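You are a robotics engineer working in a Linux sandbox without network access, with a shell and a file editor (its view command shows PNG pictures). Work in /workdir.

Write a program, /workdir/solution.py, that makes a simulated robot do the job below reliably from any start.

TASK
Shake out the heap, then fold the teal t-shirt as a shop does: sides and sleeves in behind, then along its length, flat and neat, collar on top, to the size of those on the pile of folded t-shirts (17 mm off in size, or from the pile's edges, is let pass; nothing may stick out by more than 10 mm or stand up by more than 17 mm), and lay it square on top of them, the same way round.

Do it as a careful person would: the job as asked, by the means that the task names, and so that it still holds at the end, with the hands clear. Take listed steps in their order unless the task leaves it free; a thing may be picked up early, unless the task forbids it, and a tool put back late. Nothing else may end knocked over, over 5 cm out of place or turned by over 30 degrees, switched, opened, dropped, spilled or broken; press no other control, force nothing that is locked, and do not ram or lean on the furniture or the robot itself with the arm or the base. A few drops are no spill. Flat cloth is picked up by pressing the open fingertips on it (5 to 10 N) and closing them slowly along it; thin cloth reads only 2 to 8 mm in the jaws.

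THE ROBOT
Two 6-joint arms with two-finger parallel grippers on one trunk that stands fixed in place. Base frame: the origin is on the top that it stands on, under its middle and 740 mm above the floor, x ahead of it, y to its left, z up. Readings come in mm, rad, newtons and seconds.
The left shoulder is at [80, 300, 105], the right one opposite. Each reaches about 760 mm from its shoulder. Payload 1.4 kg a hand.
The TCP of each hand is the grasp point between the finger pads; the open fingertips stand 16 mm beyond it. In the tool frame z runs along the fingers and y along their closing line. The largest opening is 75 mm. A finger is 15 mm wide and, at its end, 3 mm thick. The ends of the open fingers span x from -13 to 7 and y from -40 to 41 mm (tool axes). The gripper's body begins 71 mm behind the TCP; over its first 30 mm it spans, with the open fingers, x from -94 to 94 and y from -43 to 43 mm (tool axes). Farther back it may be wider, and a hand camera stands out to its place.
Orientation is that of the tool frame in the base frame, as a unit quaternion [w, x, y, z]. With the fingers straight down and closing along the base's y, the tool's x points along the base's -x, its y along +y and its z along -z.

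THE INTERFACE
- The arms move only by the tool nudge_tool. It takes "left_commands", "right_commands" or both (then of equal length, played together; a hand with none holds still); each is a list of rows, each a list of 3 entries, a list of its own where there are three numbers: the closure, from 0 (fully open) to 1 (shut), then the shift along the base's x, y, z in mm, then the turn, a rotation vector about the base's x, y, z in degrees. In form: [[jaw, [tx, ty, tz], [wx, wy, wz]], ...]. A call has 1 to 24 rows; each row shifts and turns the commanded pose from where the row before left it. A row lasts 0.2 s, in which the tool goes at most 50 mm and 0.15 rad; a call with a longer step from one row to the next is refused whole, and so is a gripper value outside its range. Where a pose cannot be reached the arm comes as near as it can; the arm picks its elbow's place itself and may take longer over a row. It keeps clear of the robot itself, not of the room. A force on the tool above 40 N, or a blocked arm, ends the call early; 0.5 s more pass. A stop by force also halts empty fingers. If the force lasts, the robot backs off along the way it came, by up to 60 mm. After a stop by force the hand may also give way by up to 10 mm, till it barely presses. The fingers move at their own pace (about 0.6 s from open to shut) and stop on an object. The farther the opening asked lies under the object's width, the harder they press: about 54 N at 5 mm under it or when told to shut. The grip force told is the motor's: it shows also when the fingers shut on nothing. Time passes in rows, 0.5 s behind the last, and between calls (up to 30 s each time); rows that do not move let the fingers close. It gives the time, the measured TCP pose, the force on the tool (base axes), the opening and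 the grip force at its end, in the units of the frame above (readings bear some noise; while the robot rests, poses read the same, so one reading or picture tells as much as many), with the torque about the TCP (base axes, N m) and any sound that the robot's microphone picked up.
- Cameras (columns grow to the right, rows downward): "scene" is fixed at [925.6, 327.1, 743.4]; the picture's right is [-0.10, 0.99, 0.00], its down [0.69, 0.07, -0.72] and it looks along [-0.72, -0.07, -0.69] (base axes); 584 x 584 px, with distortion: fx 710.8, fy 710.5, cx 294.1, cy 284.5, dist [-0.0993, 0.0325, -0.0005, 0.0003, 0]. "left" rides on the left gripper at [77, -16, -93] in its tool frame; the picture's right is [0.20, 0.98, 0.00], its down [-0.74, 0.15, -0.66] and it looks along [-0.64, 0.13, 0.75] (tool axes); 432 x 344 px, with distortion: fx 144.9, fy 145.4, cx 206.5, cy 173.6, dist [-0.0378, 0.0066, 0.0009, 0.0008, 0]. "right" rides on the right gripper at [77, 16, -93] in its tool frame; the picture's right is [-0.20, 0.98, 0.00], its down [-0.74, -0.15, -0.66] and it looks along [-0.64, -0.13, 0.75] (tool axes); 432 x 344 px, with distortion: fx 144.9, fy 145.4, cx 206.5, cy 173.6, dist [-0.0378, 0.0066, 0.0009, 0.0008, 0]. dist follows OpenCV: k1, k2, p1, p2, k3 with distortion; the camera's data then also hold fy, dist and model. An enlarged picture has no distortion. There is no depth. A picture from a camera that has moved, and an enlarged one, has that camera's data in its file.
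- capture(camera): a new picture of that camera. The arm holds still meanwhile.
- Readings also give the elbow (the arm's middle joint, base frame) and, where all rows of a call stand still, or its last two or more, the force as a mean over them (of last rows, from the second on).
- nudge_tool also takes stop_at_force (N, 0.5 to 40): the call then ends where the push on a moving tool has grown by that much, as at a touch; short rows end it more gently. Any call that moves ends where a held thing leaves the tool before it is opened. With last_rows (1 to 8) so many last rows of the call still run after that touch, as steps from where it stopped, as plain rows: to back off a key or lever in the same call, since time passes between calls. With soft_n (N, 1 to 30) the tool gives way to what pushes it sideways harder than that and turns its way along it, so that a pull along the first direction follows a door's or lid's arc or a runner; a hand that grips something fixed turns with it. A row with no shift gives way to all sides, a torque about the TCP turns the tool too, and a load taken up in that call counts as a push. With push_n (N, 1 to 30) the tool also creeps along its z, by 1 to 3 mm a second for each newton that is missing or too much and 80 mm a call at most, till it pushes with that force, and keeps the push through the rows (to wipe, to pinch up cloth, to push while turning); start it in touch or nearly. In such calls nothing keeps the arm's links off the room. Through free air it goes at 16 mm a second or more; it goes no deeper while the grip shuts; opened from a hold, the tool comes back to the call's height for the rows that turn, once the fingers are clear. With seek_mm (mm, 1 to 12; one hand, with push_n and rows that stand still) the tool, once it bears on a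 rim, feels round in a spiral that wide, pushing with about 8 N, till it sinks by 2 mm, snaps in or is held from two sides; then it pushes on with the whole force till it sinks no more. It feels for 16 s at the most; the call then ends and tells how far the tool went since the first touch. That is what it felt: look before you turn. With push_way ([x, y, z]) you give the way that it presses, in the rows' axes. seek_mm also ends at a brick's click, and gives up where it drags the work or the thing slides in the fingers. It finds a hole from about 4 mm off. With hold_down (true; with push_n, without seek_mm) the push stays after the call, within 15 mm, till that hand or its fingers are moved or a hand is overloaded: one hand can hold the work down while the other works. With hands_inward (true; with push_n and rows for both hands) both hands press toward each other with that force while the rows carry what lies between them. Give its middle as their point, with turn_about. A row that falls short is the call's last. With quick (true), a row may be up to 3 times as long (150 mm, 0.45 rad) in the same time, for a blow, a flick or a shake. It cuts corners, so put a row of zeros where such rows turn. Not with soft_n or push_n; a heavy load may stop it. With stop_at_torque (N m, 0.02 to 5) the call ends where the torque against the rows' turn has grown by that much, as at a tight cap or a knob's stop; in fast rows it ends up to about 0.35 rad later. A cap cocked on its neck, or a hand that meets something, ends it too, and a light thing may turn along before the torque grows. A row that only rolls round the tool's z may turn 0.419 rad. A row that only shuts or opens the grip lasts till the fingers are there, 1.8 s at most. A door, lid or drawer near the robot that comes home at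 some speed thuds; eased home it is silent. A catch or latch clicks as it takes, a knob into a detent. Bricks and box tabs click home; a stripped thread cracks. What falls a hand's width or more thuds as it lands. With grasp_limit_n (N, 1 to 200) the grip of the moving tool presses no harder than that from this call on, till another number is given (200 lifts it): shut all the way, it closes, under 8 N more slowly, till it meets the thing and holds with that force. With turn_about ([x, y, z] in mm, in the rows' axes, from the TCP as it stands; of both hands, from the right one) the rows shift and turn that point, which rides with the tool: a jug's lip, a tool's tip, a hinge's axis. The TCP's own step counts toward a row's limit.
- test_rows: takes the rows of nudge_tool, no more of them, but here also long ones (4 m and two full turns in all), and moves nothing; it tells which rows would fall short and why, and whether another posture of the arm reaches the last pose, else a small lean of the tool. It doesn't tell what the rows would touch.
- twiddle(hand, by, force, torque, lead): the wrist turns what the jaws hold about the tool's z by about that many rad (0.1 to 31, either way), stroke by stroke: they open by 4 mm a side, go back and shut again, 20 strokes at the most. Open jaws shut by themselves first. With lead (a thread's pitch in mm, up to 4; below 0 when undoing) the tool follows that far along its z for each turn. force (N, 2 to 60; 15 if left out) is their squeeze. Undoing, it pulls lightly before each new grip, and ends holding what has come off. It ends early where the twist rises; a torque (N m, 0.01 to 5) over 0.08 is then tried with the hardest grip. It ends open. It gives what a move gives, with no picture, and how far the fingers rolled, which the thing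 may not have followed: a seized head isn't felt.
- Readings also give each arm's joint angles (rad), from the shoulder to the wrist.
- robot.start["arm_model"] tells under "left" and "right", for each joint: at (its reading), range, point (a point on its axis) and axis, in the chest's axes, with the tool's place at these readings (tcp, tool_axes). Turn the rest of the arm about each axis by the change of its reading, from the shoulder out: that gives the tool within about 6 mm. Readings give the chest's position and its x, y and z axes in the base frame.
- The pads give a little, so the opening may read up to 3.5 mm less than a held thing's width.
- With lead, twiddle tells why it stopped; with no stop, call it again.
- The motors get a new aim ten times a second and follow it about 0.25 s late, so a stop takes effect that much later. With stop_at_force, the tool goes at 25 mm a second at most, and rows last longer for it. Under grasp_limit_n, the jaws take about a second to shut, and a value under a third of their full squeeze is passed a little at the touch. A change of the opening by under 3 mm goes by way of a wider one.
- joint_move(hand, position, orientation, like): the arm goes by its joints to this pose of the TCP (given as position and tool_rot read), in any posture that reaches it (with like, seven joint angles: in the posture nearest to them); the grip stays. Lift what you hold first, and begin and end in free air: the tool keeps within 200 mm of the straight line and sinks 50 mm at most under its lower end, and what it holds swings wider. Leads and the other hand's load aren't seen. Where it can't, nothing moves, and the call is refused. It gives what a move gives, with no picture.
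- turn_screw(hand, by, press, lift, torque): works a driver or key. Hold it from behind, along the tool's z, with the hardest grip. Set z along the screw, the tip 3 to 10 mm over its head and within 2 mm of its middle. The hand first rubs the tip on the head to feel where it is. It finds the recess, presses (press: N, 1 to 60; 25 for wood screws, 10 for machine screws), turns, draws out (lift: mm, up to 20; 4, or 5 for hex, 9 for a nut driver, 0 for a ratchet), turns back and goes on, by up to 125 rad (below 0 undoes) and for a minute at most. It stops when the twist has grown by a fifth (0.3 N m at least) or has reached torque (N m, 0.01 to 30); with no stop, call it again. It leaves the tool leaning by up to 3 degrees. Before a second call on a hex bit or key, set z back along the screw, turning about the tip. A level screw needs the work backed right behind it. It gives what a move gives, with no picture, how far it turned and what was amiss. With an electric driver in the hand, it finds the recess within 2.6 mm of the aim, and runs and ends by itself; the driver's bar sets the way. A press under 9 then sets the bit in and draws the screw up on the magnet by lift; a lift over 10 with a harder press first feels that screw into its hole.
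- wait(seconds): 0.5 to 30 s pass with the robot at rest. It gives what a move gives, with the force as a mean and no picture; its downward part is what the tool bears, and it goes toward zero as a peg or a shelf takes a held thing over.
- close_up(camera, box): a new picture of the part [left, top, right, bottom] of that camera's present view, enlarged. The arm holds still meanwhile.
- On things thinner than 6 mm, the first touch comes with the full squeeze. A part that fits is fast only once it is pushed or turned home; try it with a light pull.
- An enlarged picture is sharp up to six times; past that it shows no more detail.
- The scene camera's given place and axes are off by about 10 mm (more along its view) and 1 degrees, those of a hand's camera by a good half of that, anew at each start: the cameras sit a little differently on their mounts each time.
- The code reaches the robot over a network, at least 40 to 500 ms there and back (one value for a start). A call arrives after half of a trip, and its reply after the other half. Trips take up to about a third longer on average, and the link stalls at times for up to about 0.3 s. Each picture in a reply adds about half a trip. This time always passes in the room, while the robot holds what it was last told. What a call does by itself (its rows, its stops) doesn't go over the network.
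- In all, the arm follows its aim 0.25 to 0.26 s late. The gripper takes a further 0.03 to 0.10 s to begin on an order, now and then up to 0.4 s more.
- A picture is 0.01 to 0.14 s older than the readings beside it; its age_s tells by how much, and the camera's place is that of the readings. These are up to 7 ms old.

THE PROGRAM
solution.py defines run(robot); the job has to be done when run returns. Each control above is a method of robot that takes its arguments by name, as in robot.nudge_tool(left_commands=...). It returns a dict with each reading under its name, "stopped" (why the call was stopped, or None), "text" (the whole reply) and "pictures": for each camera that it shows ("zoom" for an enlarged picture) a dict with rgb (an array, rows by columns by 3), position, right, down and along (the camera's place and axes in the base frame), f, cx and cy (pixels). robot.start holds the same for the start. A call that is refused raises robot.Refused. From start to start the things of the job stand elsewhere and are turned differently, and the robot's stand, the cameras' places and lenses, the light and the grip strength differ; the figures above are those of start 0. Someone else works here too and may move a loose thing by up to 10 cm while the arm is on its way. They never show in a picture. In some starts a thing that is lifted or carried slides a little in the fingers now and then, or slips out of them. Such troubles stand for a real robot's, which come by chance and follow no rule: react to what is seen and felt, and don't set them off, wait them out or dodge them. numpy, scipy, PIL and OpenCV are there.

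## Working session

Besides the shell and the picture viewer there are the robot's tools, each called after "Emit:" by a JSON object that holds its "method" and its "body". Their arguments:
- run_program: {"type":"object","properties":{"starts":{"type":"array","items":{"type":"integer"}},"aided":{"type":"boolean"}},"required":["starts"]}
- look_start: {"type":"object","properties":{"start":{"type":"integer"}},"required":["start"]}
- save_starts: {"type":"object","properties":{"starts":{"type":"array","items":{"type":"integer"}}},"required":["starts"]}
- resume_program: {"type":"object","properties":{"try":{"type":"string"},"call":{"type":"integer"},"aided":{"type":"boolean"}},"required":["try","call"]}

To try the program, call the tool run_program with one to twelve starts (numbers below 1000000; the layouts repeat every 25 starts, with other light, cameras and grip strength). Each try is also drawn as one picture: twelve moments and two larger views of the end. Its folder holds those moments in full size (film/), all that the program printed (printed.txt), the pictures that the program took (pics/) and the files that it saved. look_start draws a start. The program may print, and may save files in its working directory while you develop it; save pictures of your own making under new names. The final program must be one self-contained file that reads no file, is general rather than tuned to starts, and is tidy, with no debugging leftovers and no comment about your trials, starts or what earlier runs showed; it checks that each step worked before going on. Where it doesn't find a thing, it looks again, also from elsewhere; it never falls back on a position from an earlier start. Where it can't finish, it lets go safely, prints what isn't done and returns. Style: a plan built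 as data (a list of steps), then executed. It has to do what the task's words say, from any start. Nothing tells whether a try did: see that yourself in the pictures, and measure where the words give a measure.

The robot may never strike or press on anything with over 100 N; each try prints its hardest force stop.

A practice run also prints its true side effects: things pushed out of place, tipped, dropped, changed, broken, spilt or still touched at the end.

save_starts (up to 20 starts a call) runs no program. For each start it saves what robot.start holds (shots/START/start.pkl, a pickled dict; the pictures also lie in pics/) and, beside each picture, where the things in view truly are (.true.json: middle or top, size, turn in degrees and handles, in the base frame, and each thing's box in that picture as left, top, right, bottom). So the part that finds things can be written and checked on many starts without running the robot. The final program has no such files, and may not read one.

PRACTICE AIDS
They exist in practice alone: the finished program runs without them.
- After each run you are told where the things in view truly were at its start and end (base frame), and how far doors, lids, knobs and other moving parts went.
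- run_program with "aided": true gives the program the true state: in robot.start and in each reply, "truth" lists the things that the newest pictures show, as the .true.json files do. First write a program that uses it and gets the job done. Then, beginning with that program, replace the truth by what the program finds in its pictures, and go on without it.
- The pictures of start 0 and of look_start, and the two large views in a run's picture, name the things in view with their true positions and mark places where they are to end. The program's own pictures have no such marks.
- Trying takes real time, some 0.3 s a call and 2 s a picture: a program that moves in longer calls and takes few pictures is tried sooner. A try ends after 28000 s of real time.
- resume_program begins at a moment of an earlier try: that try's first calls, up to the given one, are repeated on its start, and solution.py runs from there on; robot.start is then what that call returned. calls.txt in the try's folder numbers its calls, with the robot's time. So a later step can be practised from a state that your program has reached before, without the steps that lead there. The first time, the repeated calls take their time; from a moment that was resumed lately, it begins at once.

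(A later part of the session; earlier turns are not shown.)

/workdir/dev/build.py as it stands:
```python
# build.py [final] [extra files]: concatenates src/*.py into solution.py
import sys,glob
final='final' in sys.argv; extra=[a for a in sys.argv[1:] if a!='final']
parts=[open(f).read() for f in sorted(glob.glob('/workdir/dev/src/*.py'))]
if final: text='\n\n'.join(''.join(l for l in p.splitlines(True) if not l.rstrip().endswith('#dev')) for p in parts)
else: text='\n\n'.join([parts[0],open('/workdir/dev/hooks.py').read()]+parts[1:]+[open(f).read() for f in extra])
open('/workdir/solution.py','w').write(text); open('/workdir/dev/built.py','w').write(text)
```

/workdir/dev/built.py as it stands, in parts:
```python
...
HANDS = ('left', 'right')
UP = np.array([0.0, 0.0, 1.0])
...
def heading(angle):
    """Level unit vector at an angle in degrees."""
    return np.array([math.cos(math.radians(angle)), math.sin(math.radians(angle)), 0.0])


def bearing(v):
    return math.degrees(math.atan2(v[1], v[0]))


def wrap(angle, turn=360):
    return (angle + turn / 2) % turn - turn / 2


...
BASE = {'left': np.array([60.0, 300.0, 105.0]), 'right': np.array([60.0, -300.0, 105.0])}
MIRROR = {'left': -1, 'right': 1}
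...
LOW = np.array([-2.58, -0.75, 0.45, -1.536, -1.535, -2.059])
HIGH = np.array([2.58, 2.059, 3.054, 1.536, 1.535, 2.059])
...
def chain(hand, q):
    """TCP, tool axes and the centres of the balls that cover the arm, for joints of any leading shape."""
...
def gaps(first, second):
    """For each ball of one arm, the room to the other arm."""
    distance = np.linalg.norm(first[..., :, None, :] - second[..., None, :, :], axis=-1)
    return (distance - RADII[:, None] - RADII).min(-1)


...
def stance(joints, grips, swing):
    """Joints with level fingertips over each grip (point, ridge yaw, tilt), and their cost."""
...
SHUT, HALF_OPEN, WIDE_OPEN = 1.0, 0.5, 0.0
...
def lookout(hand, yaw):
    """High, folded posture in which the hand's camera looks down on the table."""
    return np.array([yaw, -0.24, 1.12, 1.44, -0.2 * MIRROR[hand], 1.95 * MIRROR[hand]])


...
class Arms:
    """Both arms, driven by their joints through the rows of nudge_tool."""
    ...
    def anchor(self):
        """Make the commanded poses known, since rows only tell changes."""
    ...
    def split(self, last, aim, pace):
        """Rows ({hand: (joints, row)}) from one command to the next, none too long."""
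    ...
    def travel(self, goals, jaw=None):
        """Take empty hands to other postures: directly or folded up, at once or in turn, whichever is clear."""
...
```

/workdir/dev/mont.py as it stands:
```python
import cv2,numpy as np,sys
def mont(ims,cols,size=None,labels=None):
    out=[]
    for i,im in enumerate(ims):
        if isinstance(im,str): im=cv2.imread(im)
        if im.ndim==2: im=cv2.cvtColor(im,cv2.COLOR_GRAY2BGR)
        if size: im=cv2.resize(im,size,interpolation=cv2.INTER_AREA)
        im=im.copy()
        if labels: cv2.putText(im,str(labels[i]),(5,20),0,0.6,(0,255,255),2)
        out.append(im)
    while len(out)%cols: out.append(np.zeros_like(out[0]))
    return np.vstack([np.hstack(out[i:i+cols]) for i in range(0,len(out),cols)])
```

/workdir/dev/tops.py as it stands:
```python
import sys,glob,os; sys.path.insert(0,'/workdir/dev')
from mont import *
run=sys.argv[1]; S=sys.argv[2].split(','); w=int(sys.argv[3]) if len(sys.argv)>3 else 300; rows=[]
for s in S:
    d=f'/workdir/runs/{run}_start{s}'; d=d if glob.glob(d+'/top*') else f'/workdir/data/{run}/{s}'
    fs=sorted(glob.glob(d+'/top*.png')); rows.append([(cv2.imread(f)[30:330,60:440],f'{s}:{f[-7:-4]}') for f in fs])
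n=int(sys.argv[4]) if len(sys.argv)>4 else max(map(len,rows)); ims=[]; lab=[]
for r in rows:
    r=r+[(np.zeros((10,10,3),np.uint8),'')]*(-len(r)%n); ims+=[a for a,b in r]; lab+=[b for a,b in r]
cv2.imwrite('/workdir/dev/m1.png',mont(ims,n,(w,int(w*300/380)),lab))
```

```bash
cd /workdir; for s in 2 5 9; do echo == $s; grep -v '^ *move' data/048/$s/log.txt | cut -c1-220 | head -70; done
```

```text
== 2
  calibrate.travel t=7.8 r11 | l 290,67,367 e 39,8,-42 F 0,0,-1 op 0.2 | r 384,-295,366 e 17,6,-43 F -1,0,-1 op 0.0 gap 263  
  calibrate.travel t=9.7 r3 | l 249,61,415 e -2,1,5 F 0,1,-3 op 0.2 | r 363,-300,413 e -4,0,4 F 0,2,-2 op 0.0 gap 290  
  calibrate.travel t=13.8 r7 | l 336,167,407 e -1,1,-2 F 0,-1,0 op 0.2 | r 336,-163,407 e -1,3,-3 F 1,0,2 op 0.0 gap 228  
  calibrate.travel t=17.8 r7 | l 365,300,413 e -2,0,4 F -1,-2,-2 op 0.2 | r 250,-59,415 e -1,0,6 F 0,-1,0 op 0.0 gap 288  
  calibrate.travel t=23.9 r8 | l 344,144,198 e 14,14,28 F 0,-1,1 op 0.2 | r 323,-107,199 e -7,23,29 F 0,1,-1 op 0.0 gap 109  
  calibrate.travel t=25.4 r3 | l 331,128,169 e 1,-2,-1 F 0,-1,1 op 0.2 | r 332,-127,170 e 2,3,0 F 1,0,1 op 0.0 gap 65  
calibration 3381 1369 [ 0.9 -0.1  0.1 -0.4  1.4  1.1  1.7 -1.1 -1.2  0.1  0.2  1.5 -0.7  0.3  1.   0.1 -0.4  0.6  0.3 -0.2  0.7  0.8  0.7  0.4] 1.2
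  overlook.travel t=39.6 r30 | l 371,240,373 e 5,-29,-36 F 0,-1,-1 op 0.2 | r 328,-131,373 e 5,9,-37 F 0,0,-2 op 0.0 gap 240  
  overlook.travel t=41.1 r3 | l 364,267,410 e -1,-2,1 F 0,-1,-1 op 0.2 | r 320,-140,412 e -2,-1,3 F -1,1,-1 op 0.0 gap 291  
SEEN k002 area 29256 mid 491,139 sun None ('[[[430,198,1],[488,154,1],[455,42,1],[505,239,1]],[533,71,5]]', 0.2, 111.0)
Tue Dec 22 14:32:16 2026 pile 264,-159,0 114 216 173 24
STATE 0 min 1 depths 11,63,14,15 hem 73 len 128 diam 240 misfit 0,-22,-40,-65,-79,-69,-76,-101,-237,-251,-266,-262,0,-1,0,-18,0,0,-15,-39,-237,-247,-252,-242
OP rope
  place 430,450 80 cost 0
  stance 69 ['l yaw -35 tilt 35 lean -0']
  pinch.travel t=49.5 r16 | l 465,88,175 e -3,34,43 F 0,0,1 op 38.1 | r 358,-368,409 e 9,38,0 F 0,0,2 op 38.2 gap 394  
  pinch.travel t=51.2 r3 | l 467,53,131 e -1,-1,-1 F -1,1,0 op 38.1 | r 346,-405,410 e -3,0,1 F 0,2,0 op 38.2 gap 390  
  string_out.pinch t=53.1 r13 | l 465,55,32 e -3,1,-2 F -1,1,1 op 38.1  
  pinch.press t=55.8 r68 | l 469,55,3 e 1,1,-1 F 0,0,8 op 36.7  
  pinch.shut t=57.5 r37 | l 470,56,3 e 2,2,-1 F 0,0,6 op 1.9  
  pinch.shut t=58.4 r23 | l 471,56,3 e 3,2,-1 F 0,0,7 op 1.9  
  carry.carry t=64.2 r90 | l 435,88,518 e 4,-1,-6 F 1,-1,2 op 1.8  
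  carry.carry t=65.3 r11 | l 430,91,578 e 5,-7,-12 F -1,2,-2 op 1.8  
  carry.carry t=70.7 r61 | l 431,451,15 e 1,1,0 F -4,-1,0 op 1.8  
  release.grip t=71.8 r12 | l 435,452,14 e 5,2,-1 F -1,-1,0 op 37.3  
  string_out.release t=73.1 r9 | l 428,448,94 e -2,-2,-1 F 0,0,1 op 37.3  
  overlook.travel t=78.6 r7 | l 395,323,350 e 4,2,-5 F 0,-1,0 op 0.0 | r 324,-135,405 e 41,-46,-4 F -1,-1,-3 op 0.2 gap 324  
  overlook.travel t=80.3 r2 | l 368,307,416 e 1,0,7 F -1,0,-1 op 0.0 | r 285,-85,406 e 2,4,-3 F 1,0,-1 op 0.2 gap 296  
  overlook.travel t=84.7 r5 | l 341,415,408 e -2,-4,-1 F 0,-1,1 op 0.0 | r 263,-75,413 e -2,-3,4 F 0,-1,-2 op 0.2 gap 332  
  overlook.travel t=89.0 r6 | l 368,327,407 e 3,-4,-2 F 0,1,-1 op 0.0 | r 283,-81,404 e 4,4,-5 F 0,0,0 op 0.2 gap 314  
SEEN k003 area 52548 mid 393,245 sun None ('[[[356,119,2],[365,165,25],[411,442,14],[341,51,1]],[363,293,3]]', 0.38, 42.0)
STATE 1 min 7 depths 37,40,13,8 hem 47 len 151 diam 427 misfit -4,-37,-71,-105,-124,-120,-118,-114,-6,-30,-62,-76,-6,-21,-36,-49,-35,-35,-41,-42,0,-2,-20,-28
OP sleeves
  place 500,120 -30 cost 98
  stance 12 ['l yaw 80 tilt 35 lean 0', 'r yaw 80 tilt 34 lean -0']
  pinch.travel t=100.6 r19 | l 425,441,166 e 9,-17,34 F 0,0,0 op 37.9 | r 336,28,175 e 1,-6,10 F 1,1,0 op 37.8 gap 241  
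  pinch.travel t=102.1 r2 | l 417,456,131 e 1,-3,-1 F 0,0,1 op 37.9 | r 344,47,133 e 0,-1,1 F 0,1,1 op 37.8 gap 227  
  hang.pinch t=104.3 r4 | l 408,432,32 e -4,-2,-2 F 0,-1,0 op 37.9 | r 346,68,33 e -2,-4,-1 F 0,0,1 op 37.8 gap 190  
  pinch.press t=106.9 r25 | l 412,433,3 e 0,-1,-1 F -1,-1,9 op 37.0 | r 348,71,5 e 0,-1,1 F 0,-3,10 op 36.9 gap 190  
  pinch.shut t=108.8 r46 | l 411,435,3 e -1,1,-1 F 0,-2,8 op 4.8 | r 347,73,4 e -1,1,0 F -1,-1,7 op 3.6 gap 190  
  pinch.shut t=109.7 r29 | l 411,435,3 e -1,1,-1 F -1,0,9 op 4.8 | r 347,73,4 e -1,1,0 F -2,-2,8 op 3.6 gap 190  
  carry.carry t=114.5 r129 | l 333,452,353 e -6,-10,-7 F 1,-2,2 op 4.5 | r 134,89,356 e 11,1,-4 F 0,1,-2 op 3.4 gap 139  
     gl004 [[[129,159,83],[284,398,62],[326,463,368],[114,74,344]],[236,297,270]] 0.14 375.0
  spread.shake t=117.1 r28 | l 340,457,361 e 1,-5,1 F -2,-3,0 op 4.5 | r 134,93,360 e 11,5,0 F 0,2,-2 op 3.4 gap 138  
     gl005 [[[149,161,86],[302,399,71],[335,467,377],[116,78,347]],[243,301,278]] 0.14 384.0
  carry.carry t=122.6 r81 | l 607,297,14 e -1,-10,4 F -6,1,0 op 4.4 | r 396,-60,14 e 4,7,4 F 0,1,2 op 3.7 gap 236  
  release.grip t=123.7 r10 | l 613,299,16 e 6,-8,6 F -2,1,0 op 37.4 | r 395,-62,12 e 3,5,2 F 0,0,2 op 37.4 gap 241  
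  spread.release t=125.0 r10 | l 614,309,92 e 6,2,2 F 0,0,0 op 37.4 | r 400,-63,98 e 8,4,8 F 1,0,0 op 37.4 gap 237  
  overlook.travel t=130.8 r9 | l 415,290,377 e 49,12,-32 F 0,0,2 op 0.0 | r 298,-71,373 e 2,4,-5 F -1,1,-2 op 0.0 gap 269  
  overlook.travel t=132.3 r2 | l 365,279,409 e -1,1,0 F 1,-1,2 op 0.0 | r 280,-88,414 e 0,-2,5 F 0,0,-1 op 0.0 gap 280  
SEEN k006 area 100876 mid 400,170 sun None ('[[[188,103,8],[330,382,4],[623,301,19],[388,-74,1]],[437,177,6]]', 0.7, 30.0)
STATE 2 min 14 depths -5,-7,6,7 hem 313 len 190 diam 481 misfit 1,0,0,-1,5,6,5,5,-114,-117,-116,-105,0,0,0,0,6,9,9,8,-116,-122,-127,-116
OP hem
  stance 49 ['l yaw 63 tilt 35 lean 0', 'r yaw 63 tilt 35 lean -0']
  pinch.travel t=141.8 r13 | l 378,356,163 e 17,-16,31 F 0,0,0 op 37.9 | r 232,71,171 e 17,-13,39 F 0,0,1 op 38.0 gap 149  
  pinch.travel t=143.5 r3 | l 364,370,130 e 3,-2,-2 F 1,0,1 op 37.9 | r 214,85,130 e -1,1,-2 F 0,-1,1 op 38.0 gap 134  
  hang.pinch t=145.7 r3 | l 349,347,31 e -1,-3,-3 F 0,0,1 op 37.9 | r 223,102,31 e -3,-4,-3 F 0,1,1 op 38.0 gap 105  
  pinch.press t=148.3 r16 | l 350,349,3 e 0,-1,-1 F 0,-1,10 op 36.7 | r 225,107,6 e -1,1,2 F -1,0,9 op 37.1 gap 106  
  pinch.shut t=150.0 r18 | l 349,352,3 e -1,2,-1 F -2,0,10 op 2.9 | r 225,109,6 e -1,3,2 F -2,-1,9 op 2.8 gap 107  
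  pinch.shut t=150.9 r9 | l 349,352,3 e -1,2,-1 F -2,-2,11 op 2.9 | r 225,109,6 e -1,3,2 F -2,-1,9 op 2.8 gap 107  
  carry.carry t=156.5 r53 | l 397,302,441 e -3,-2,-9 F 1,0,2 op 2.5 | r 399,27,457 e -1,-8,8 F 0,1,0 op 2.6 gap 111  
     gl007 [[[384,12,444],[383,311,430],[387,330,151],[432,-38,186]],[446,151,86]] 0.18 468.0
  sun in scene 696 0
  place 480,-20 -65 cost 287
  carry.carry t=162.5 r54 | l 433,395,440 e 0,-4,0 F -1,-2,-1 op 2.5 | r 213,238,433 e 23,-48,-7 F -1,0,1 op 2.6 gap 81  
  carry.carry t=163.6 r18 | l 435,407,434 e 3,8,-6 F -1,-2,-1 op 2.2 | r 192,280,434 e 3,-5,-6 F 1,0,1 op 2.6 gap 47  
  carry.carry t=164.8 r21 | l 435,404,433 e -167,367,423 F -1,-1,-2 op 2.2 | r 193,282,435 e -165,359,425 F -1,-2,-1 op 2.6 gap 46  ['left hand out of reach, approached as far as the arm can: row 1 (row 1: the arm would 
TROUBLE an arm fell short
     gl008 [[[170,293,447],[428,418,424],[446,432,140],[129,285,125]],[332,345,55]] 0.14 447.0
  put_down.carry t=172.4 r119 | l 451,384,48 e -2,-1,-2 F 0,0,1 op 2.2 | r 206,263,50 e -5,0,1 F 0,-4,-1 op 2.3 gap 27  
== 5
  calibrate.travel t=9.2 r13 | l 292,69,365 e 40,9,-44 F 0,1,-1 op 0.0 | r 385,-296,367 e 17,5,-42 F 0,1,-1 op 0.1 gap 264  
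  calibrate.travel t=11.0 r3 | l 250,62,412 e -1,2,3 F 0,0,-2 op 0.0 | r 365,-299,411 e -2,2,2 F 1,1,-2 op 0.1 gap 289  
  calibrate.travel t=15.9 r9 | l 336,168,407 e -1,2,-2 F 0,-1,-1 op 0.0 | r 334,-165,408 e -3,1,-1 F 0,0,0 op 0.1 gap 230  
  calibrate.travel t=20.9 r8 | l 368,301,409 e 1,1,-1 F 0,0,0 op 0.0 | r 250,-60,410 e -2,-1,1 F 0,-1,-2 op 0.1 gap 291  
  calibrate.travel t=28.0 r11 | l 343,144,198 e 13,14,28 F 0,0,0 op 0.0 | r 323,-108,198 e -7,22,28 F -1,1,1 op 0.1 gap 110  
  calibrate.travel t=29.8 r3 | l 332,128,170 e 2,-2,0 F 0,1,2 op 0.0 | r 331,-128,170 e 1,2,0 F -1,0,0 op 0.1 gap 64  
calibration 3385 1375 [ 2.   0.7 -0.   0.7  1.6  0.1 -0.6 -1.7  1.7  0.3  0.6  1.3  0.2  0.7 -0.6  0.5 -0.3 -1.6  0.1  1.   0.5  0.4  0.6 -0.9] 1.6
  overlook.travel t=45.0 r36 | l 375,241,379 e 10,-28,-31 F 1,-1,-1 op 0.0 | r 325,-126,373 e 4,11,-37 F 0,0,-1 op 0.1 gap 239  
  overlook.travel t=46.8 r3 | l 365,268,413 e 0,-1,4 F 1,-1,-2 op 0.0 | r 317,-139,411 e -3,-1,2 F -1,0,-2 op 0.1 gap 292  
SEEN k002 area 29560 mid 485,143 sun None ('[[[430,198,1],[488,154,1],[455,42,1],[505,239,1]],[533,71,5]]', 0.2, 111.0)
Tue Dec 22 14:32:36 2026 pile 269,-171,0 148 214 173 36
STATE 0 min 2 depths 18,69,13,13 hem 73 len 128 diam 241 misfit 0,-6,-39,-64,-73,-80,-96,-115,-243,-256,-269,-263,7,-6,-12,-27,-21,0,-5,-31,-246,-252,-249,-243
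OP rope
  place 430,450 80 cost 0
  stance 68 ['l yaw -36 tilt 35 lean -0']
  pinch.travel t=57.4 r19 | l 461,90,175 e -1,32,43 F 0,0,0 op 38.3 | r 359,-367,414 e 11,39,5 F 1,2,2 op 37.9 gap 394  
  pinch.travel t=59.1 r3 | l 461,58,132 e -1,0,0 F 0,1,2 op 38.3 | r 349,-404,414 e 0,2,5 F 0,1,1 op 37.9 gap 392  
  string_out.pinch t=61.5 r11 | l 457,60,32 e -5,2,-2 F 0,1,2 op 38.3  
  pinch.press t=64.4 r60 | l 461,58,2 e -1,0,-2 F -2,1,11 op 36.9  
  pinch.shut t=66.3 r30 | l 463,59,3 e 1,1,-1 F 0,0,7 op 2.3  
  pinch.shut t=67.4 r15 | l 463,59,3 e 1,1,-1 F 0,0,8 op 2.3  
  carry.carry t=73.2 r74 | l 431,87,512 e 3,-4,-12 F 1,-1,1 op 2.3  
  carry.carry t=74.6 r14 | l 425,95,579 e 2,-4,-11 F 0,2,-4 op 2.3  
  carry.carry t=80.2 r67 | l 432,452,16 e 2,2,1 F -4,0,-1 op 1.9  
  release.grip t=81.5 r14 | l 437,454,16 e 7,4,1 F -4,0,0 op 37.0  
  string_out.release t=83.0 r12 | l 429,447,95 e -1,-3,0 F 2,1,0 op 37.0  
  overlook.travel t=89.3 r10 | l 393,322,345 e 1,0,-9 F 0,-1,-2 op 0.3 | r 319,-133,404 e 36,-44,-6 F -1,-1,-1 op 0.0 gap 323  
  overlook.travel t=91.2 r2 | l 366,307,416 e -2,0,7 F 0,-1,-2 op 0.3 | r 283,-88,404 e 0,1,-5 F 0,-1,-1 op 0.0 gap 297  
  overlook.travel t=96.3 r6 | l 343,418,410 e -1,-1,1 F 1,0,2 op 0.3 | r 267,-72,416 e 2,0,7 F -1,0,-2 op 0.0 gap 332  
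  overlook.travel t=101.5 r6 | l 364,344,409 e 0,-2,-1 F -1,0,-2 op 0.3 | r 282,-87,409 e 1,-1,0 F 0,1,0 op 0.0 gap 333  
SEEN k003 area 45532 mid 407,263 sun 460,263 ('[[[333,102,2],[441,180,43],[417,446,12],[425,61,15]],[364,258,6]]', 0.32, 51.0)
STATE 1 min 7 depths -1,28,16,0 hem 133 len 119 diam 409 misfit -32,-33,-55,-84,-96,-97,-97,-98,-12,-22,-48,-63,-32,-2,-9,-37,-49,-55,-62,-69,-15,-23,-46,-65
OP sleeves
  place 510,110 -30 cost 97
  stance 13 ['l yaw 91 tilt 29 lean 0', 'r yaw 91 tilt 37 lean -0']
  pinch.travel t=119.1 r29 | l 424,449,167 e 7,-16,35 F 0,0,0 op 37.8 | r 418,47,182 e -3,-8,-1 F -3,-2,-3 op 38.0 gap 231  
  pinch.travel t=121.0 r2 | l 418,463,133 e 2,-2,1 F 1,0,1 op 37.8 | r 441,71,134 e 1,0,2 F -3,-2,-2 op 38.0 gap 222  
  hang.pinch t=124.1 r6 | l 415,436,33 e -3,-4,-1 F -1,0,0 op 37.8 | r 435,95,36 e -3,-1,2 F 2,0,0 op 38.0 gap 172  
  pinch.press t=126.4 r25 | l 418,439,1 e 0,-1,-2 F 2,-1,9 op 37.0 | r 439,97,5 e 1,1,1 F 0,0,8 op 36.9 gap 173  
  pinch.shut t=128.3 r29 | l 417,439,1 e -1,-1,-2 F -2,-2,7 op 7.2 | r 443,99,5 e 5,3,1 F 0,0,9 op 6.4 gap 172  
  pinch.shut t=129.5 r14 | l 417,439,1 e -1,-1,-2 F -1,0,7 op 7.1 | r 443,99,5 e 5,3,1 F 0,-1,8 op 6.4 gap 172  
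  carry.carry t=134.8 r63 | l 338,435,351 e -10,-14,-9 F 0,-2,2 op 4.5 | r 147,88,354 e 11,7,-6 F 3,4,2 op 3.7 gap 140  
     gl004 [[[172,172,43],[353,416,69],[344,445,361],[115,71,349]],[230,256,297]] 0.15 375.0
  spread.shake t=137.8 r30 | l 344,439,358 e -3,-10,-2 F -3,-2,1 op 4.5 | r 148,90,362 e 12,8,2 F 2,5,1 op 3.7 gap 140  
     gl005 [[[176,173,53],[359,415,77],[351,447,368],[117,72,357]],[230,260,307]] 0.16 382.0
  carry.carry t=143.7 r62 | l 610,276,9 e -6,-18,-1 F -6,-1,0 op 4.5 | r 408,-65,19 e 4,9,9 F 1,3,3 op 3.7 gap 233  
  release.grip t=145.0 r15 | l 619,284,15 e 3,-10,5 F -5,1,-1 op 37.1 | r 411,-65,18 e 7,8,8 F -1,1,2 op 37.5 gap 241  
  spread.release t=146.7 r15 | l 622,291,92 e 6,-3,2 F 3,0,0 op 37.1 | r 409,-73,95 e 5,1,5 F 0,1,-1 op 37.5 gap 242  
  overlook.travel t=152.6 r8 | l 414,284,382 e 48,12,-27 F 1,0,2 op 0.4 | r 304,-74,372 e 3,2,-6 F 0,0,-2 op 0.0 gap 269  
  overlook.travel t=154.4 r2 | l 364,273,410 e -2,2,1 F 1,0,2 op 0.4 | r 285,-92,415 e 0,0,6 F 1,0,0 op 0.0 gap 275  
SEEN k006 area 105900 mid 411,175 sun None ('[[[205,142,8],[383,404,2],[619,286,20],[387,-91,6]],[456,116,6]]', 0.72, 36.0)
STATE 2 min 12 depths 2,-8,8,-2 hem 317 len 226 diam 493 misfit 1,0,-1,-3,8,7,6,3,-97,-105,-109,-99,1,0,-1,-2,5,8,6,5,-92,-97,-95,-83
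OP hem
  stance 49 ['l yaw 55 tilt 35 lean 0', 'r yaw 55 tilt 35 lean -0']
  pinch.travel t=166.6 r19 | l 414,371,167 e 11,-20,35 F -1,1,2 op 37.9 | r 236,103,174 e 22,-21,42 F 1,2,2 op 37.9 gap 141  
  pinch.travel t=168.3 r2 | l 403,388,132 e 0,-2,0 F 0,0,1 op 37.9 | r 213,123,133 e -1,-1,1 F 0,0,1 op 37.9 gap 93  
  hang.pinch t=171.5 r5 | l 387,370,34 e -1,0,0 F 0,0,1 op 37.9 | r 232,142,35 e 4,-2,1 F 0,0,2 op 37.9 gap 95  
  pinch.press t=174.3 r18 | l 386,369,2 e -2,-1,-2 F -1,0,7 op 37.2 | r 231,145,9 e 3,1,5 F 0,-1,10 op 37.8 gap 101  
  pinch.shut t=176.3 r19 | l 385,370,2 e -3,0,-2 F -1,0,8 op 3.1 | r 228,149,9 e 0,5,5 F -1,-2,8 op 1.8 gap 98  
  pinch.shut t=177.5 r11 | l 385,370,2 e -3,0,-2 F -1,0,7 op 3.1 | r 228,149,9 e 0,5,5 F 0,-1,7 op 1.8 gap 98  
  carry.carry t=183.1 r44 | l 396,299,442 e -4,-8,-8 F 0,-1,2 op 2.9 | r 404,28,449 e 4,-5,-1 F 2,1,1 op 1.8 gap 103  
     gl007 [[[379,28,446],[396,311,420],[379,333,150],[404,7,141]],[442,155,77]] 0.17 461.0
  sun in scene 696 0
  place 440,20 -65 cost 217
  carry.carry t=189.8 r50 | l 402,434,442 e -2,2,-1 F -1,-2,-3 op 2.9 | r 181,275,428 e 35,-49,-12 F -1,-1,-1 op 1.8 gap 49  
  carry.carry t=191.1 r8 | l 396,439,438 e 0,-2,-2 F 0,0,-1 op 2.9 | r 179,284,432 e 32,-40,-8 F 1,-4,-2 op 1.8 gap 46  ['right hand out of reach, approached as far as the arm can: row 1 (row 1: the arm would meet the ot
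TROUBLE an arm fell short
     gl008 [[[176,309,434],[404,449,417],[420,476,147],[126,312,107]],[306,377,54]] 0.13 450.0
  put_down.carry t=199.4 r60 | l 430,363,45 e -8,-1,-5 F 0,0,0 op 2.6 | r 217,204,46 e -4,-5,-4 F -1,0,0 op 1.8 gap 31  
  release.grip t=200.7 r14 | l 438,363,49 e 0,0,-1 F 0,0,1 op 37.8 | r 219,211,49 e -2,2,-1 F 0,-1,1 op 37.7 gap 30  
== 9
  calibrate.travel t=9.0 r12 | l 291,69,366 e 39,10,-43 F 1,1,-2 op 0.2 | r 385,-296,367 e 18,5,-43 F 1,1,-2 op 0.1 gap 264  
  calibrate.travel t=10.8 r3 | l 248,63,413 e -3,3,4 F 1,0,-2 op 0.2 | r 364,-298,413 e -3,3,4 F 1,1,-1 op 0.1 gap 289  
  calibrate.travel t=15.8 r9 | l 333,162,412 e -3,-5,3 F 0,0,0 op 0.2 | r 335,-164,410 e -2,2,1 F 0,-1,-2 op 0.1 gap 227  
  calibrate.travel t=21.0 r8 | l 368,299,410 e 0,-2,0 F 0,0,0 op 0.2 | r 252,-59,409 e 0,1,0 F 0,-1,-2 op 0.1 gap 286  
  calibrate.travel t=28.0 r11 | l 347,143,197 e 17,13,27 F -1,0,1 op 0.2 | r 323,-109,197 e -7,21,27 F -1,0,1 op 0.1 gap 109  
  calibrate.travel t=29.8 r3 | l 336,127,170 e 6,-3,0 F 1,0,1 op 0.2 | r 331,-128,170 e 1,2,0 F 0,0,2 op 0.1 gap 65  
calibration 3286 1328 [ 3.3  0.5  0.4  2.  -0.1 -0.4 -0.2  0.4  0.5 -0.5  0.5  0.3  1.6  0.7 -0.4 -1.3 -1.6 -0.2  0.5  0.4  1.7  0.1  0.8 -0.8] 1.2
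  overlook.travel t=44.7 r35 | l 376,254,372 e 10,-27,-37 F 0,-1,0 op 0.2 | r 320,-116,377 e 4,13,-32 F 0,0,-2 op 0.1 gap 247  
  overlook.travel t=46.6 r3 | l 366,279,413 e 0,-2,4 F 0,-1,-1 op 0.2 | r 313,-130,411 e -3,-1,2 F 1,1,-1 op 0.1 gap 296  
SEEN k002 area 29988 mid 480,162 sun None ('[[[430,198,1],[488,154,1],[455,42,1],[505,239,1]],[533,71,5]]', 0.2, 111.0)
Tue Dec 22 14:32:34 2026 pile 207,-81,0 149 214 171 40
STATE 0 min 2 depths 27,72,-3,20 hem 73 len 128 diam 243 misfit 0,-6,-34,-60,-71,-82,-98,-116,-245,-258,-270,-264,11,-2,-11,-26,-18,0,-4,-32,-248,-253,-249,-243
OP rope
  place 430,460 80 cost 0
  stance 54 ['l yaw -2 tilt 35 lean 0']
  pinch.travel t=57.3 r19 | l 480,250,162 e -6,2,30 F 1,1,1 op 38.0 | r 356,-374,411 e 8,31,2 F 0,0,1 op 38.1 gap 449  
  pinch.travel t=58.8 r3 | l 485,248,132 e -1,0,0 F 0,0,1 op 38.0 | r 347,-403,411 e -2,3,2 F 1,1,0 op 38.1 gap 442  
  string_out.pinch t=61.2 r14 | l 483,249,32 e -3,1,-2 F 0,1,1 op 38.0  
  pinch.press t=63.6 r52 | l 487,248,4 e 1,0,0 F -1,2,9 op 37.7  
  pinch.shut t=65.5 r35 | l 488,243,3 e 2,-5,-1 F -2,0,8 op 5.5  
  pinch.shut t=66.6 r21 | l 488,243,3 e 2,-5,-1 F -3,-1,8 op 5.5  
  carry.carry t=72.5 r79 | l 427,122,552 e 3,1,-5 F -1,0,-4 op 4.7  
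  carry.carry t=73.6 r10 | l 431,116,574 e 11,2,-16 F 0,0,1 op 4.7  
  carry.carry t=79.5 r64 | l 419,388,98 e -11,-72,83 F -2,-1,-2 op 4.6  
  carry.carry t=81.0 r18 | l 434,458,18 e 4,-2,2 F -3,-3,0 op 4.6  
  release.grip t=82.5 r11 | l 438,461,17 e 8,1,2 F -3,-3,-1 op 38.0  
  string_out.release t=84.1 r9 | l 426,456,92 e -4,-4,-3 F 3,2,2 op 38.0  
  overlook.travel t=88.0 r10 | l 357,313,418 e -10,-3,8 F 0,0,3 op 0.0 | r 280,-85,410 e -1,2,1 F 1,-2,-1 op 0.0 gap 304  
  overlook.travel t=93.1 r6 | l 349,421,405 e 5,2,-4 F 0,-1,0 op 0.0 | r 265,-75,412 e 0,-3,3 F 0,-1,1 op 0.0 gap 332  
  overlook.travel t=98.4 r8 | l 362,356,410 e 0,0,0 F -1,0,0 op 0.0 | r 272,-74,406 e 3,1,-3 F -2,0,-1 op 0.0 gap 338  
SEEN k003 area 48780 mid 374,279 sun None ('[[[406,293,9],[317,103,2],[369,124,1],[417,437,18]],[441,278,2]]', 0.33, 58.0)
STATE 1 min 7 depths 41,-6,13,34 hem 210 len 113 diam 392 misfit 21,-1,-21,-47,-56,-50,-47,-38,-83,-79,-77,-72,20,0,-19,-44,-64,-77,-89,-102,-103,-127,-159,-171
OP rope
  place 370,-230 270 cost 105
  stance 104 ['r yaw 59 tilt 35 lean 0']
  pinch.travel t=108.4 r13 | l 351,393,409 e 3,-12,-1 F 1,0,1 op 38.1 | r 323,108,178 e -1,-26,46 F 0,0,1 op 38.3 gap 203  
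  pinch.travel t=110.1 r2 | l 348,404,409 e -1,-2,-1 F 1,-1,1 op 38.1 | r 323,135,133 e -1,1,1 F 1,1,1 op 38.3 gap 180  
  string_out.pinch t=112.5 r3 | r 321,133,32 e -3,-1,-2 F 0,0,1 op 38.3  
  pinch.press t=114.8 r13 | r 324,135,5 e 0,1,1 F 0,-1,9 op 38.3  
  pinch.shut t=116.7 r21 | r 326,136,6 e 2,2,2 F -1,-1,7 op 3.4  
  pinch.shut t=117.9 r13 | r 325,136,5 e 1,2,1 F 0,-1,8 op 3.4  
  carry.carry t=124.1 r60 | r 309,113,492 e 2,-6,3 F 1,-2,0 op 2.3  
  carry.carry t=125.8 r19 | r 307,108,583 e 1,-4,-6 F 0,-1,-1 op 2.3  
  carry.carry t=131.6 r55 | r 372,-184,73 e 2,46,58 F 0,0,1 op 2.2  
  carry.carry t=132.9 r15 | r 364,-232,15 e -6,-2,0 F 2,1,-1 op 2.2  
  release.grip t=134.3 r13 | r 371,-231,14 e 1,-1,-1 F 2,2,0 op 37.1  
  string_out.release t=135.8 r13 | r 376,-229,95 e 6,1,0 F 0,0,1 op 37.1  
  overlook.travel t=141.6 r6 | l 346,187,410 e 19,39,1 F -1,1,-2 op 0.2 | r 338,-144,357 e 4,2,-7 F 0,1,-1 op 0.0 gap 223  
  overlook.travel t=143.4 r3 | l 330,154,411 e 3,6,1 F 0,0,-2 op 0.2 | r 324,-148,411 e -3,0,2 F 0,0,-1 op 0.0 gap 204  
SEEN k004 area 49148 mid 362,1 sun None ('[[[407,-55,2],[341,-270,9],[373,48,26],[328,193,7]],[372,25,1]]', 0.34, 61.0)
STATE 2 min 12 depths 18,-14,55,16 hem 225 len 188 diam 472 misfit 30,-3,-38,-73,-98,-99,-105,-85,3,-3,-38,-60,-1,-34,-67,-100,-115,-103,-94,-82,3,-11,-39,-56
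OP ends
  place 500,120 -30 cost 86
  stance 29 ['l yaw 92 tilt 4 lean -0', 'r yaw 91 tilt 28 lean -0']
  pinch.travel t=162.6 r31 | l 359,204,164 e 11,-15,32 F 0,-1,1 op 38.0 | r 350,-227,162 e -3,0,5 F 0,1,1 op 38.2 gap 267  
  pinch.travel t=164.3 r2 | l 348,218,130 e 0,-1,-2 F 0,-1,0 op 38.0 | r 360,-235,129 e 2,-3,-3 F 0,1,2 op 38.2 gap 295  
  hang.pinch t=167.3 r4 | l 347,195,32 e -1,1,-2 F 0,0,2 op 38.0 | r 354,-206,32 e -4,2,-2 F 0,-1,1 op 38.2 gap 243  
  pinch.press t=170.2 r21 | l 349,194,0 e 1,0,0 F 0,1,10 op 37.1 | r 359,-207,3 e 1,1,-1 F 0,0,9 op 36.9 gap 244  
  pinch.shut t=172.1 r24 | l 350,193,0 e 2,-1,0 F -2,1,8 op 3.3 | r 366,-206,2 e 8,2,-1 F 0,0,9 op 3.9 gap 243  
  pinch.shut t=173.3 r19 | l 350,193,0 e 2,-1,0 F -2,2,8 op 3.3 | r 366,-206,2 e 8,2,-1 F -2,0,8 op 3.9 gap 243  
  carry.carry t=179.3 r58 | l 348,443,334 e -5,-2,-6 F -1,-2,-4 op 3.3 | r 145,81,334 e 0,-5,-6 F 0,-1,-3 op 2.4 gap 160  
     gl005 [[[187,204,143],[134,74,275],[222,171,21],[370,457,326]],[349,361,137]] 0.21 345.0
  spread.shake t=182.0 r22 | l 350,439,406 e -2,-5,66 F -1,-1,-3 op 3.3 | r 148,93,404 e 2,7,64 F -1,0,-1 op 2.4 gap 159  ['right hand out of reach, approached as far as the arm can: row 4 (row 4: joint 4 at its end (1 i
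TROUBLE an arm fell short
     gl006 [[[186,205,212],[135,87,343],[229,171,92],[370,454,402]],[351,363,208]] 0.21 419.0
  put_down.carry t=189.8 r54 | l 417,425,42 e -8,-4,-8 F 1,0,0 op 2.9 | r 216,75,44 e -7,-8,-6 F 0,0,1 op 2.4 gap 156  
  release.grip t=191.0 r12 | l 427,427,43 e 1,-2,-7 F 0,0,0 op 37.4 | r 218,83,49 e -4,0,-1 F 0,0,0 op 37.2 gap 152  
  put_down.release t=192.7 r4 | l 431,429,130 e 6,0,0 F 0,0,0 op 37.4 | r 225,90,139 e 3,7,9 F 0,-1,-1 op 37.2 gap 147  
  overlook.travel t=198.6 r8 | l 364,171,372 e 39,26,-37 F 1,0,-1 op 0.0 | r 330,-100,378 e 6,44,-31 F 0,1,-1 op 0.1 gap 165  
  overlook.travel t=200.4 r2 | l 321,147,412 e -4,3,3 F 0,1,-1 op 0.0 | r 323,-142,412 e -2,2,3 F 0,1,-2 op 0.1 gap 195  
```

```bash
cd /workdir; python dev/tops.py 048 2,5,11,13,14,15 300 6
```

```text
(no output)
```

View /workdir/dev/m1.png

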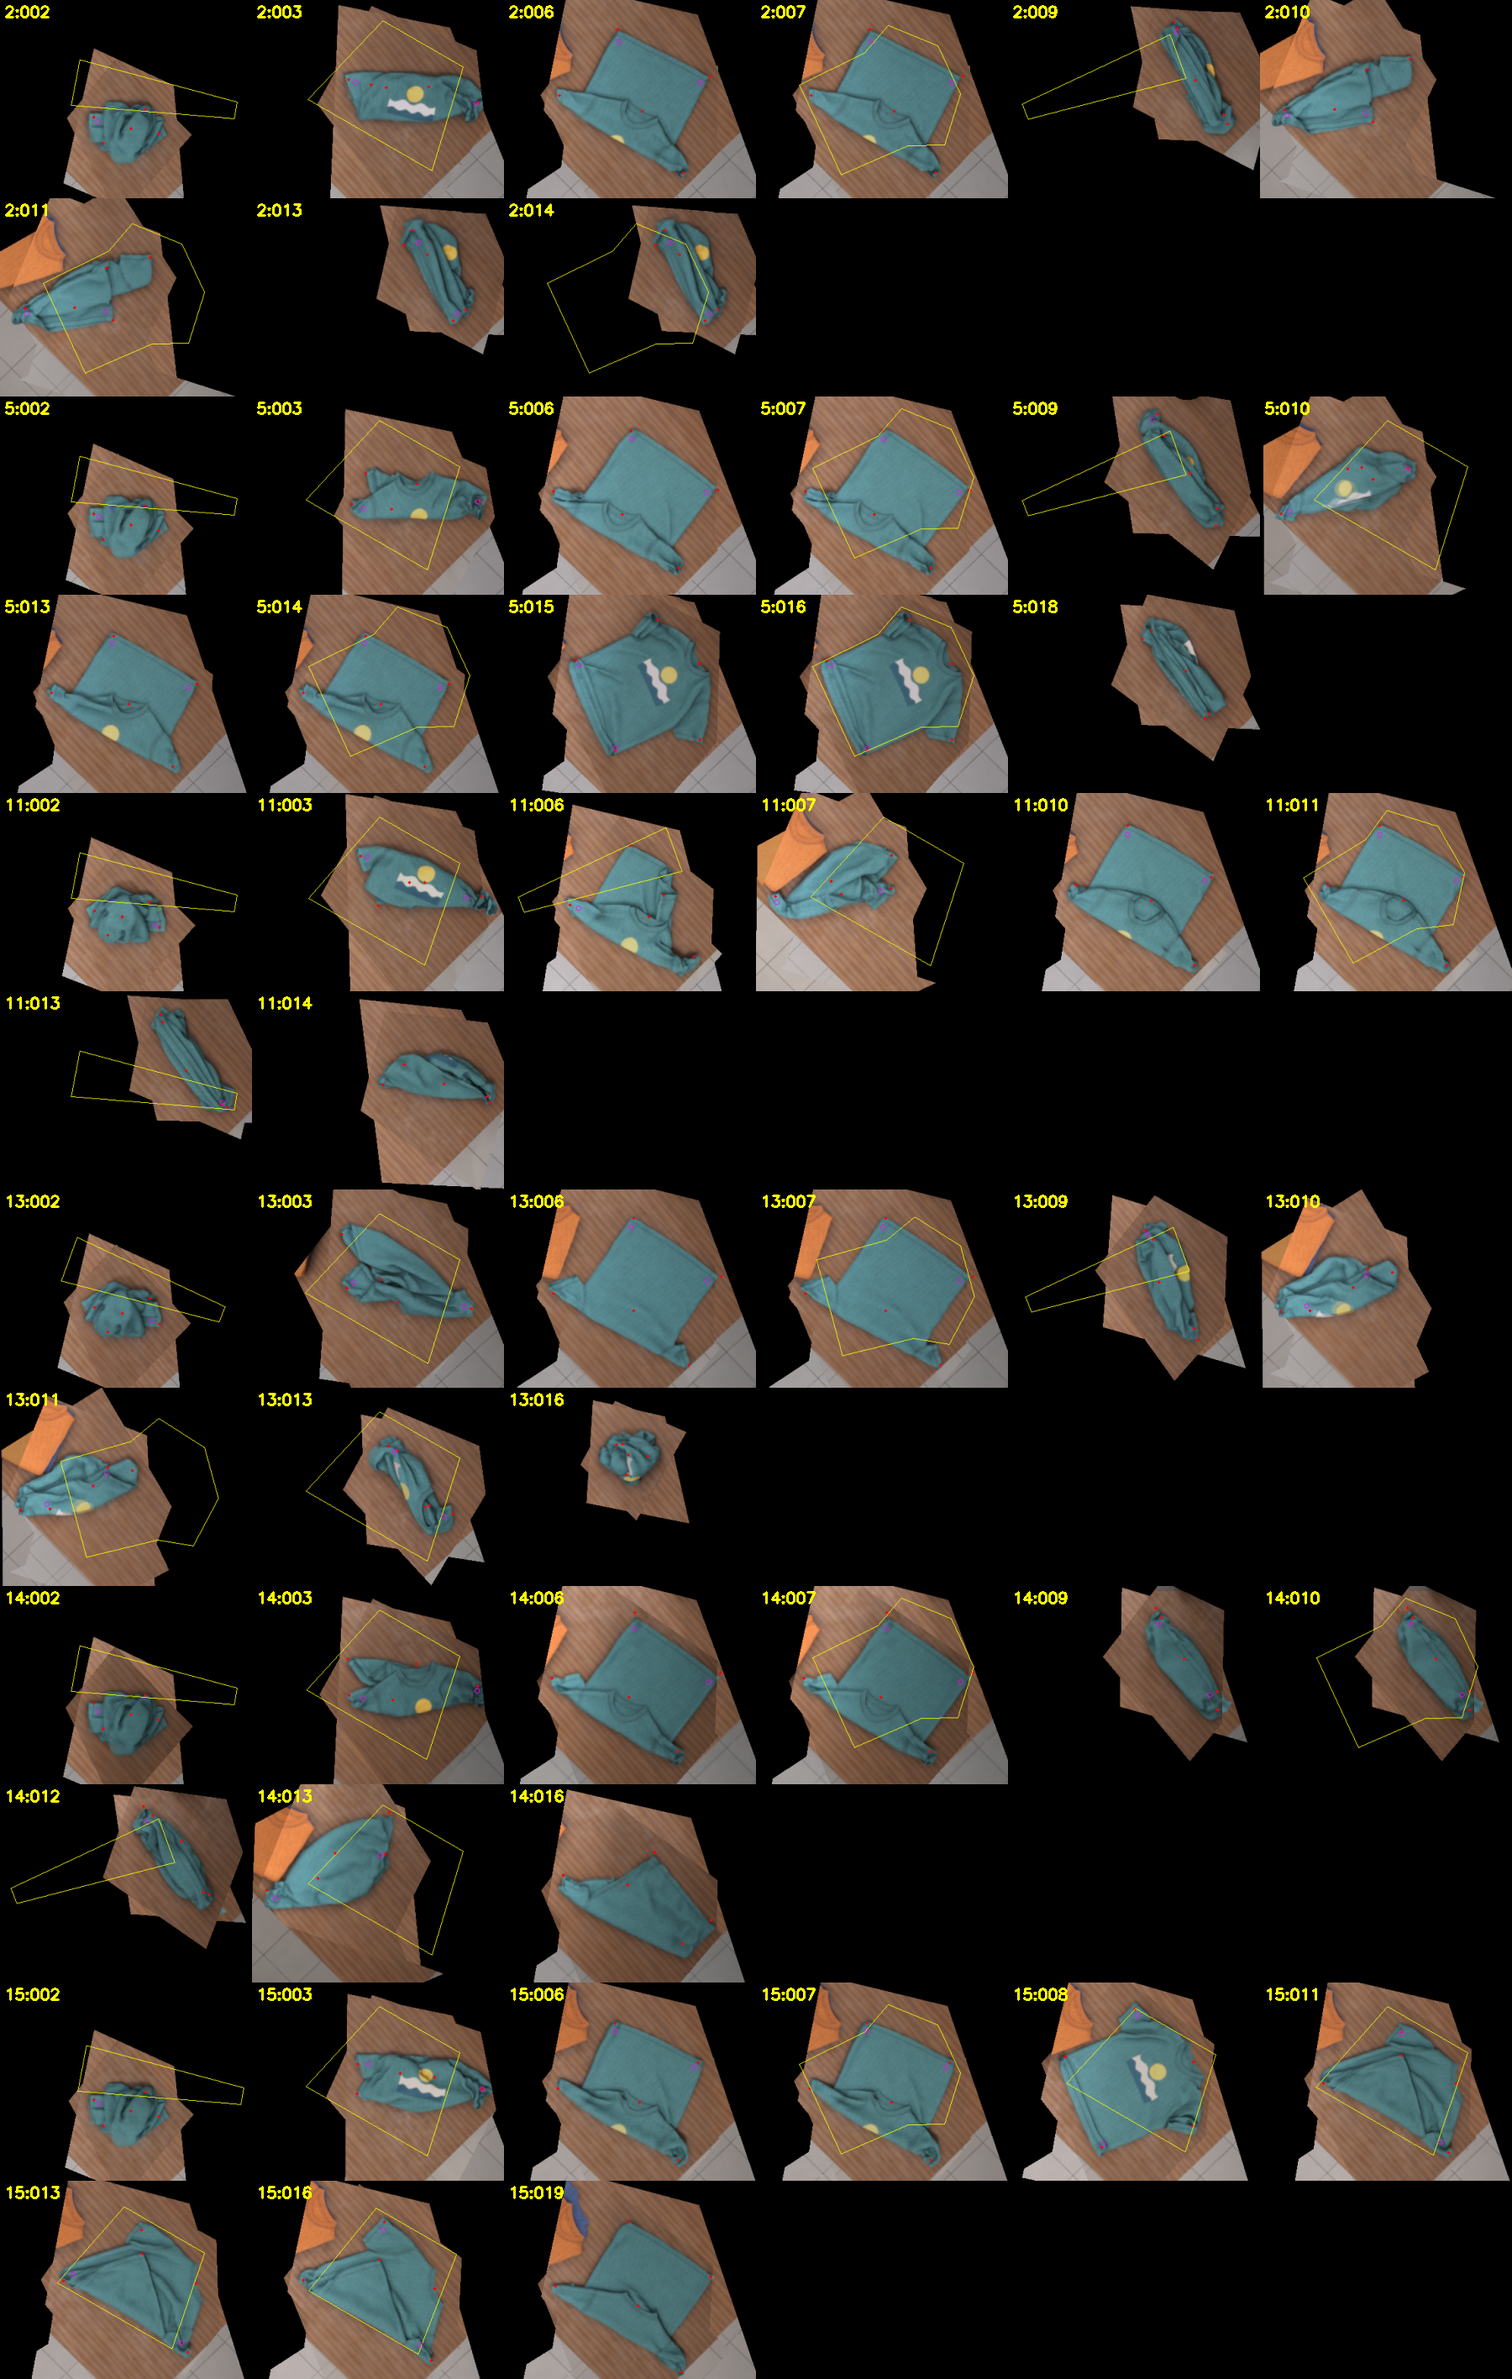

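```bash
cd /workdir/dev; cat > x_probe2.py <<'E'
def run(robot):
    arms=Arms(robot); arms.anchor(); arms.travel({h:lookout(h,-.3*MIRROR[h])*[1,1,1,.8,0,0] for h in HANDS},SHUT); n=int(_os.getcwd().split('start')[-1]); rng=np.random.default_rng(n); out=[]; t0=_time.time()
    C=dict(arms.command)
    while _time.time()-t0<170:
        m=np.array([rng.uniform(150,520),rng.uniform(-330,330),0]); a=rng.uniform(-25,205); span=rng.uniform(110,420); z=rng.choice([15,60,200,350,440]); Q={}
        for h in HANDS:
            p=m-MIRROR[h]*heading(a)*span/2+UP*(z+rng.normal(0,8)); r=np.linalg.norm((p-BASE[h])[:2])
            if not 170<r<680 or p[0]<90: break
            q,c=stance({},{h:(p,a+180*(abs(wrap(a-bearing(p-BASE[h])))>90+rng.uniform(-20,20)),rng.uniform(-10,50))},10)
            Q[h]=np.clip(q[h]+rng.normal(0,1,6)*[.04,.06,.08,.15,.25,.25],LOW+.05,HIGH-.05)
        if len(Q)<2: continue
        at=lambda u:{h:C[h]+(Q[h]-C[h])*u for h in HANDS}
        g=np.array([gaps(*[chain(h,at(u)[h])[2] for h in HANDS]).min() for u in np.linspace(0,1.1,56)]); UU=np.linspace(0,1.1,56)
        if g.min()>25: continue
        u0=UU[np.argmax(g<85)]; u1=UU[np.argmax(g<-35)] if g.min()<-35 else UU[g.argmin()]
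        if u0<.5 or u1<=u0 or any((at(u1)[h]<LOW+.03).any() or (at(u1)[h]>HIGH-.03).any() for h in HANDS): continue
        U=np.r_[np.linspace(0,u0,6),np.linspace(u0,u1,20)[1:]]; args={}
        for h in HANDS:
            P=[chain(h,at(u)[h]) for u in U]
            args[h+'_commands']=[[1,(c[0]-a[0]).tolist(),Rotation.from_matrix(c[1]@a[1].T).as_rotvec(degrees=True).tolist()] for a,c in zip(P,P[1:])]
        try: t=robot.test_rows(**args)['text']
        except robot.Refused as e: t='REFUSED '+str(e)
        out.append(([at(u) for u in U],t))
    _pickle.dump(out,open('tests.pkl','wb')); print(len(out))
E
python build.py x_probe2.py; ls /workdir/runs/*/tests.pkl; ls /tmp/*.py | head -50
```

```text
/workdir/runs/016_start12/tests.pkl
/workdir/runs/016_start8/tests.pkl
/workdir/runs/017_start12/tests.pkl
/workdir/runs/017_start8/tests.pkl
/workdir/runs/046_start12/tests.pkl
/workdir/runs/046_start8/tests.pkl
/tmp/a.py
/tmp/b.py
/tmp/c.py
/tmp/d.py
/tmp/e.py
/tmp/f.py
/tmp/fitb.py
/tmp/fitc.py
/tmp/fitd.py
/tmp/g.py
/tmp/g1.py
/tmp/g2.py
/tmp/g3.py
/tmp/g4.py
/tmp/g5.py
/tmp/g6.py
/tmp/g7.py
/tmp/g8.py
/tmp/h.py
/tmp/k.py
/tmp/mk1.py
/tmp/off.py
/tmp/st.py
```

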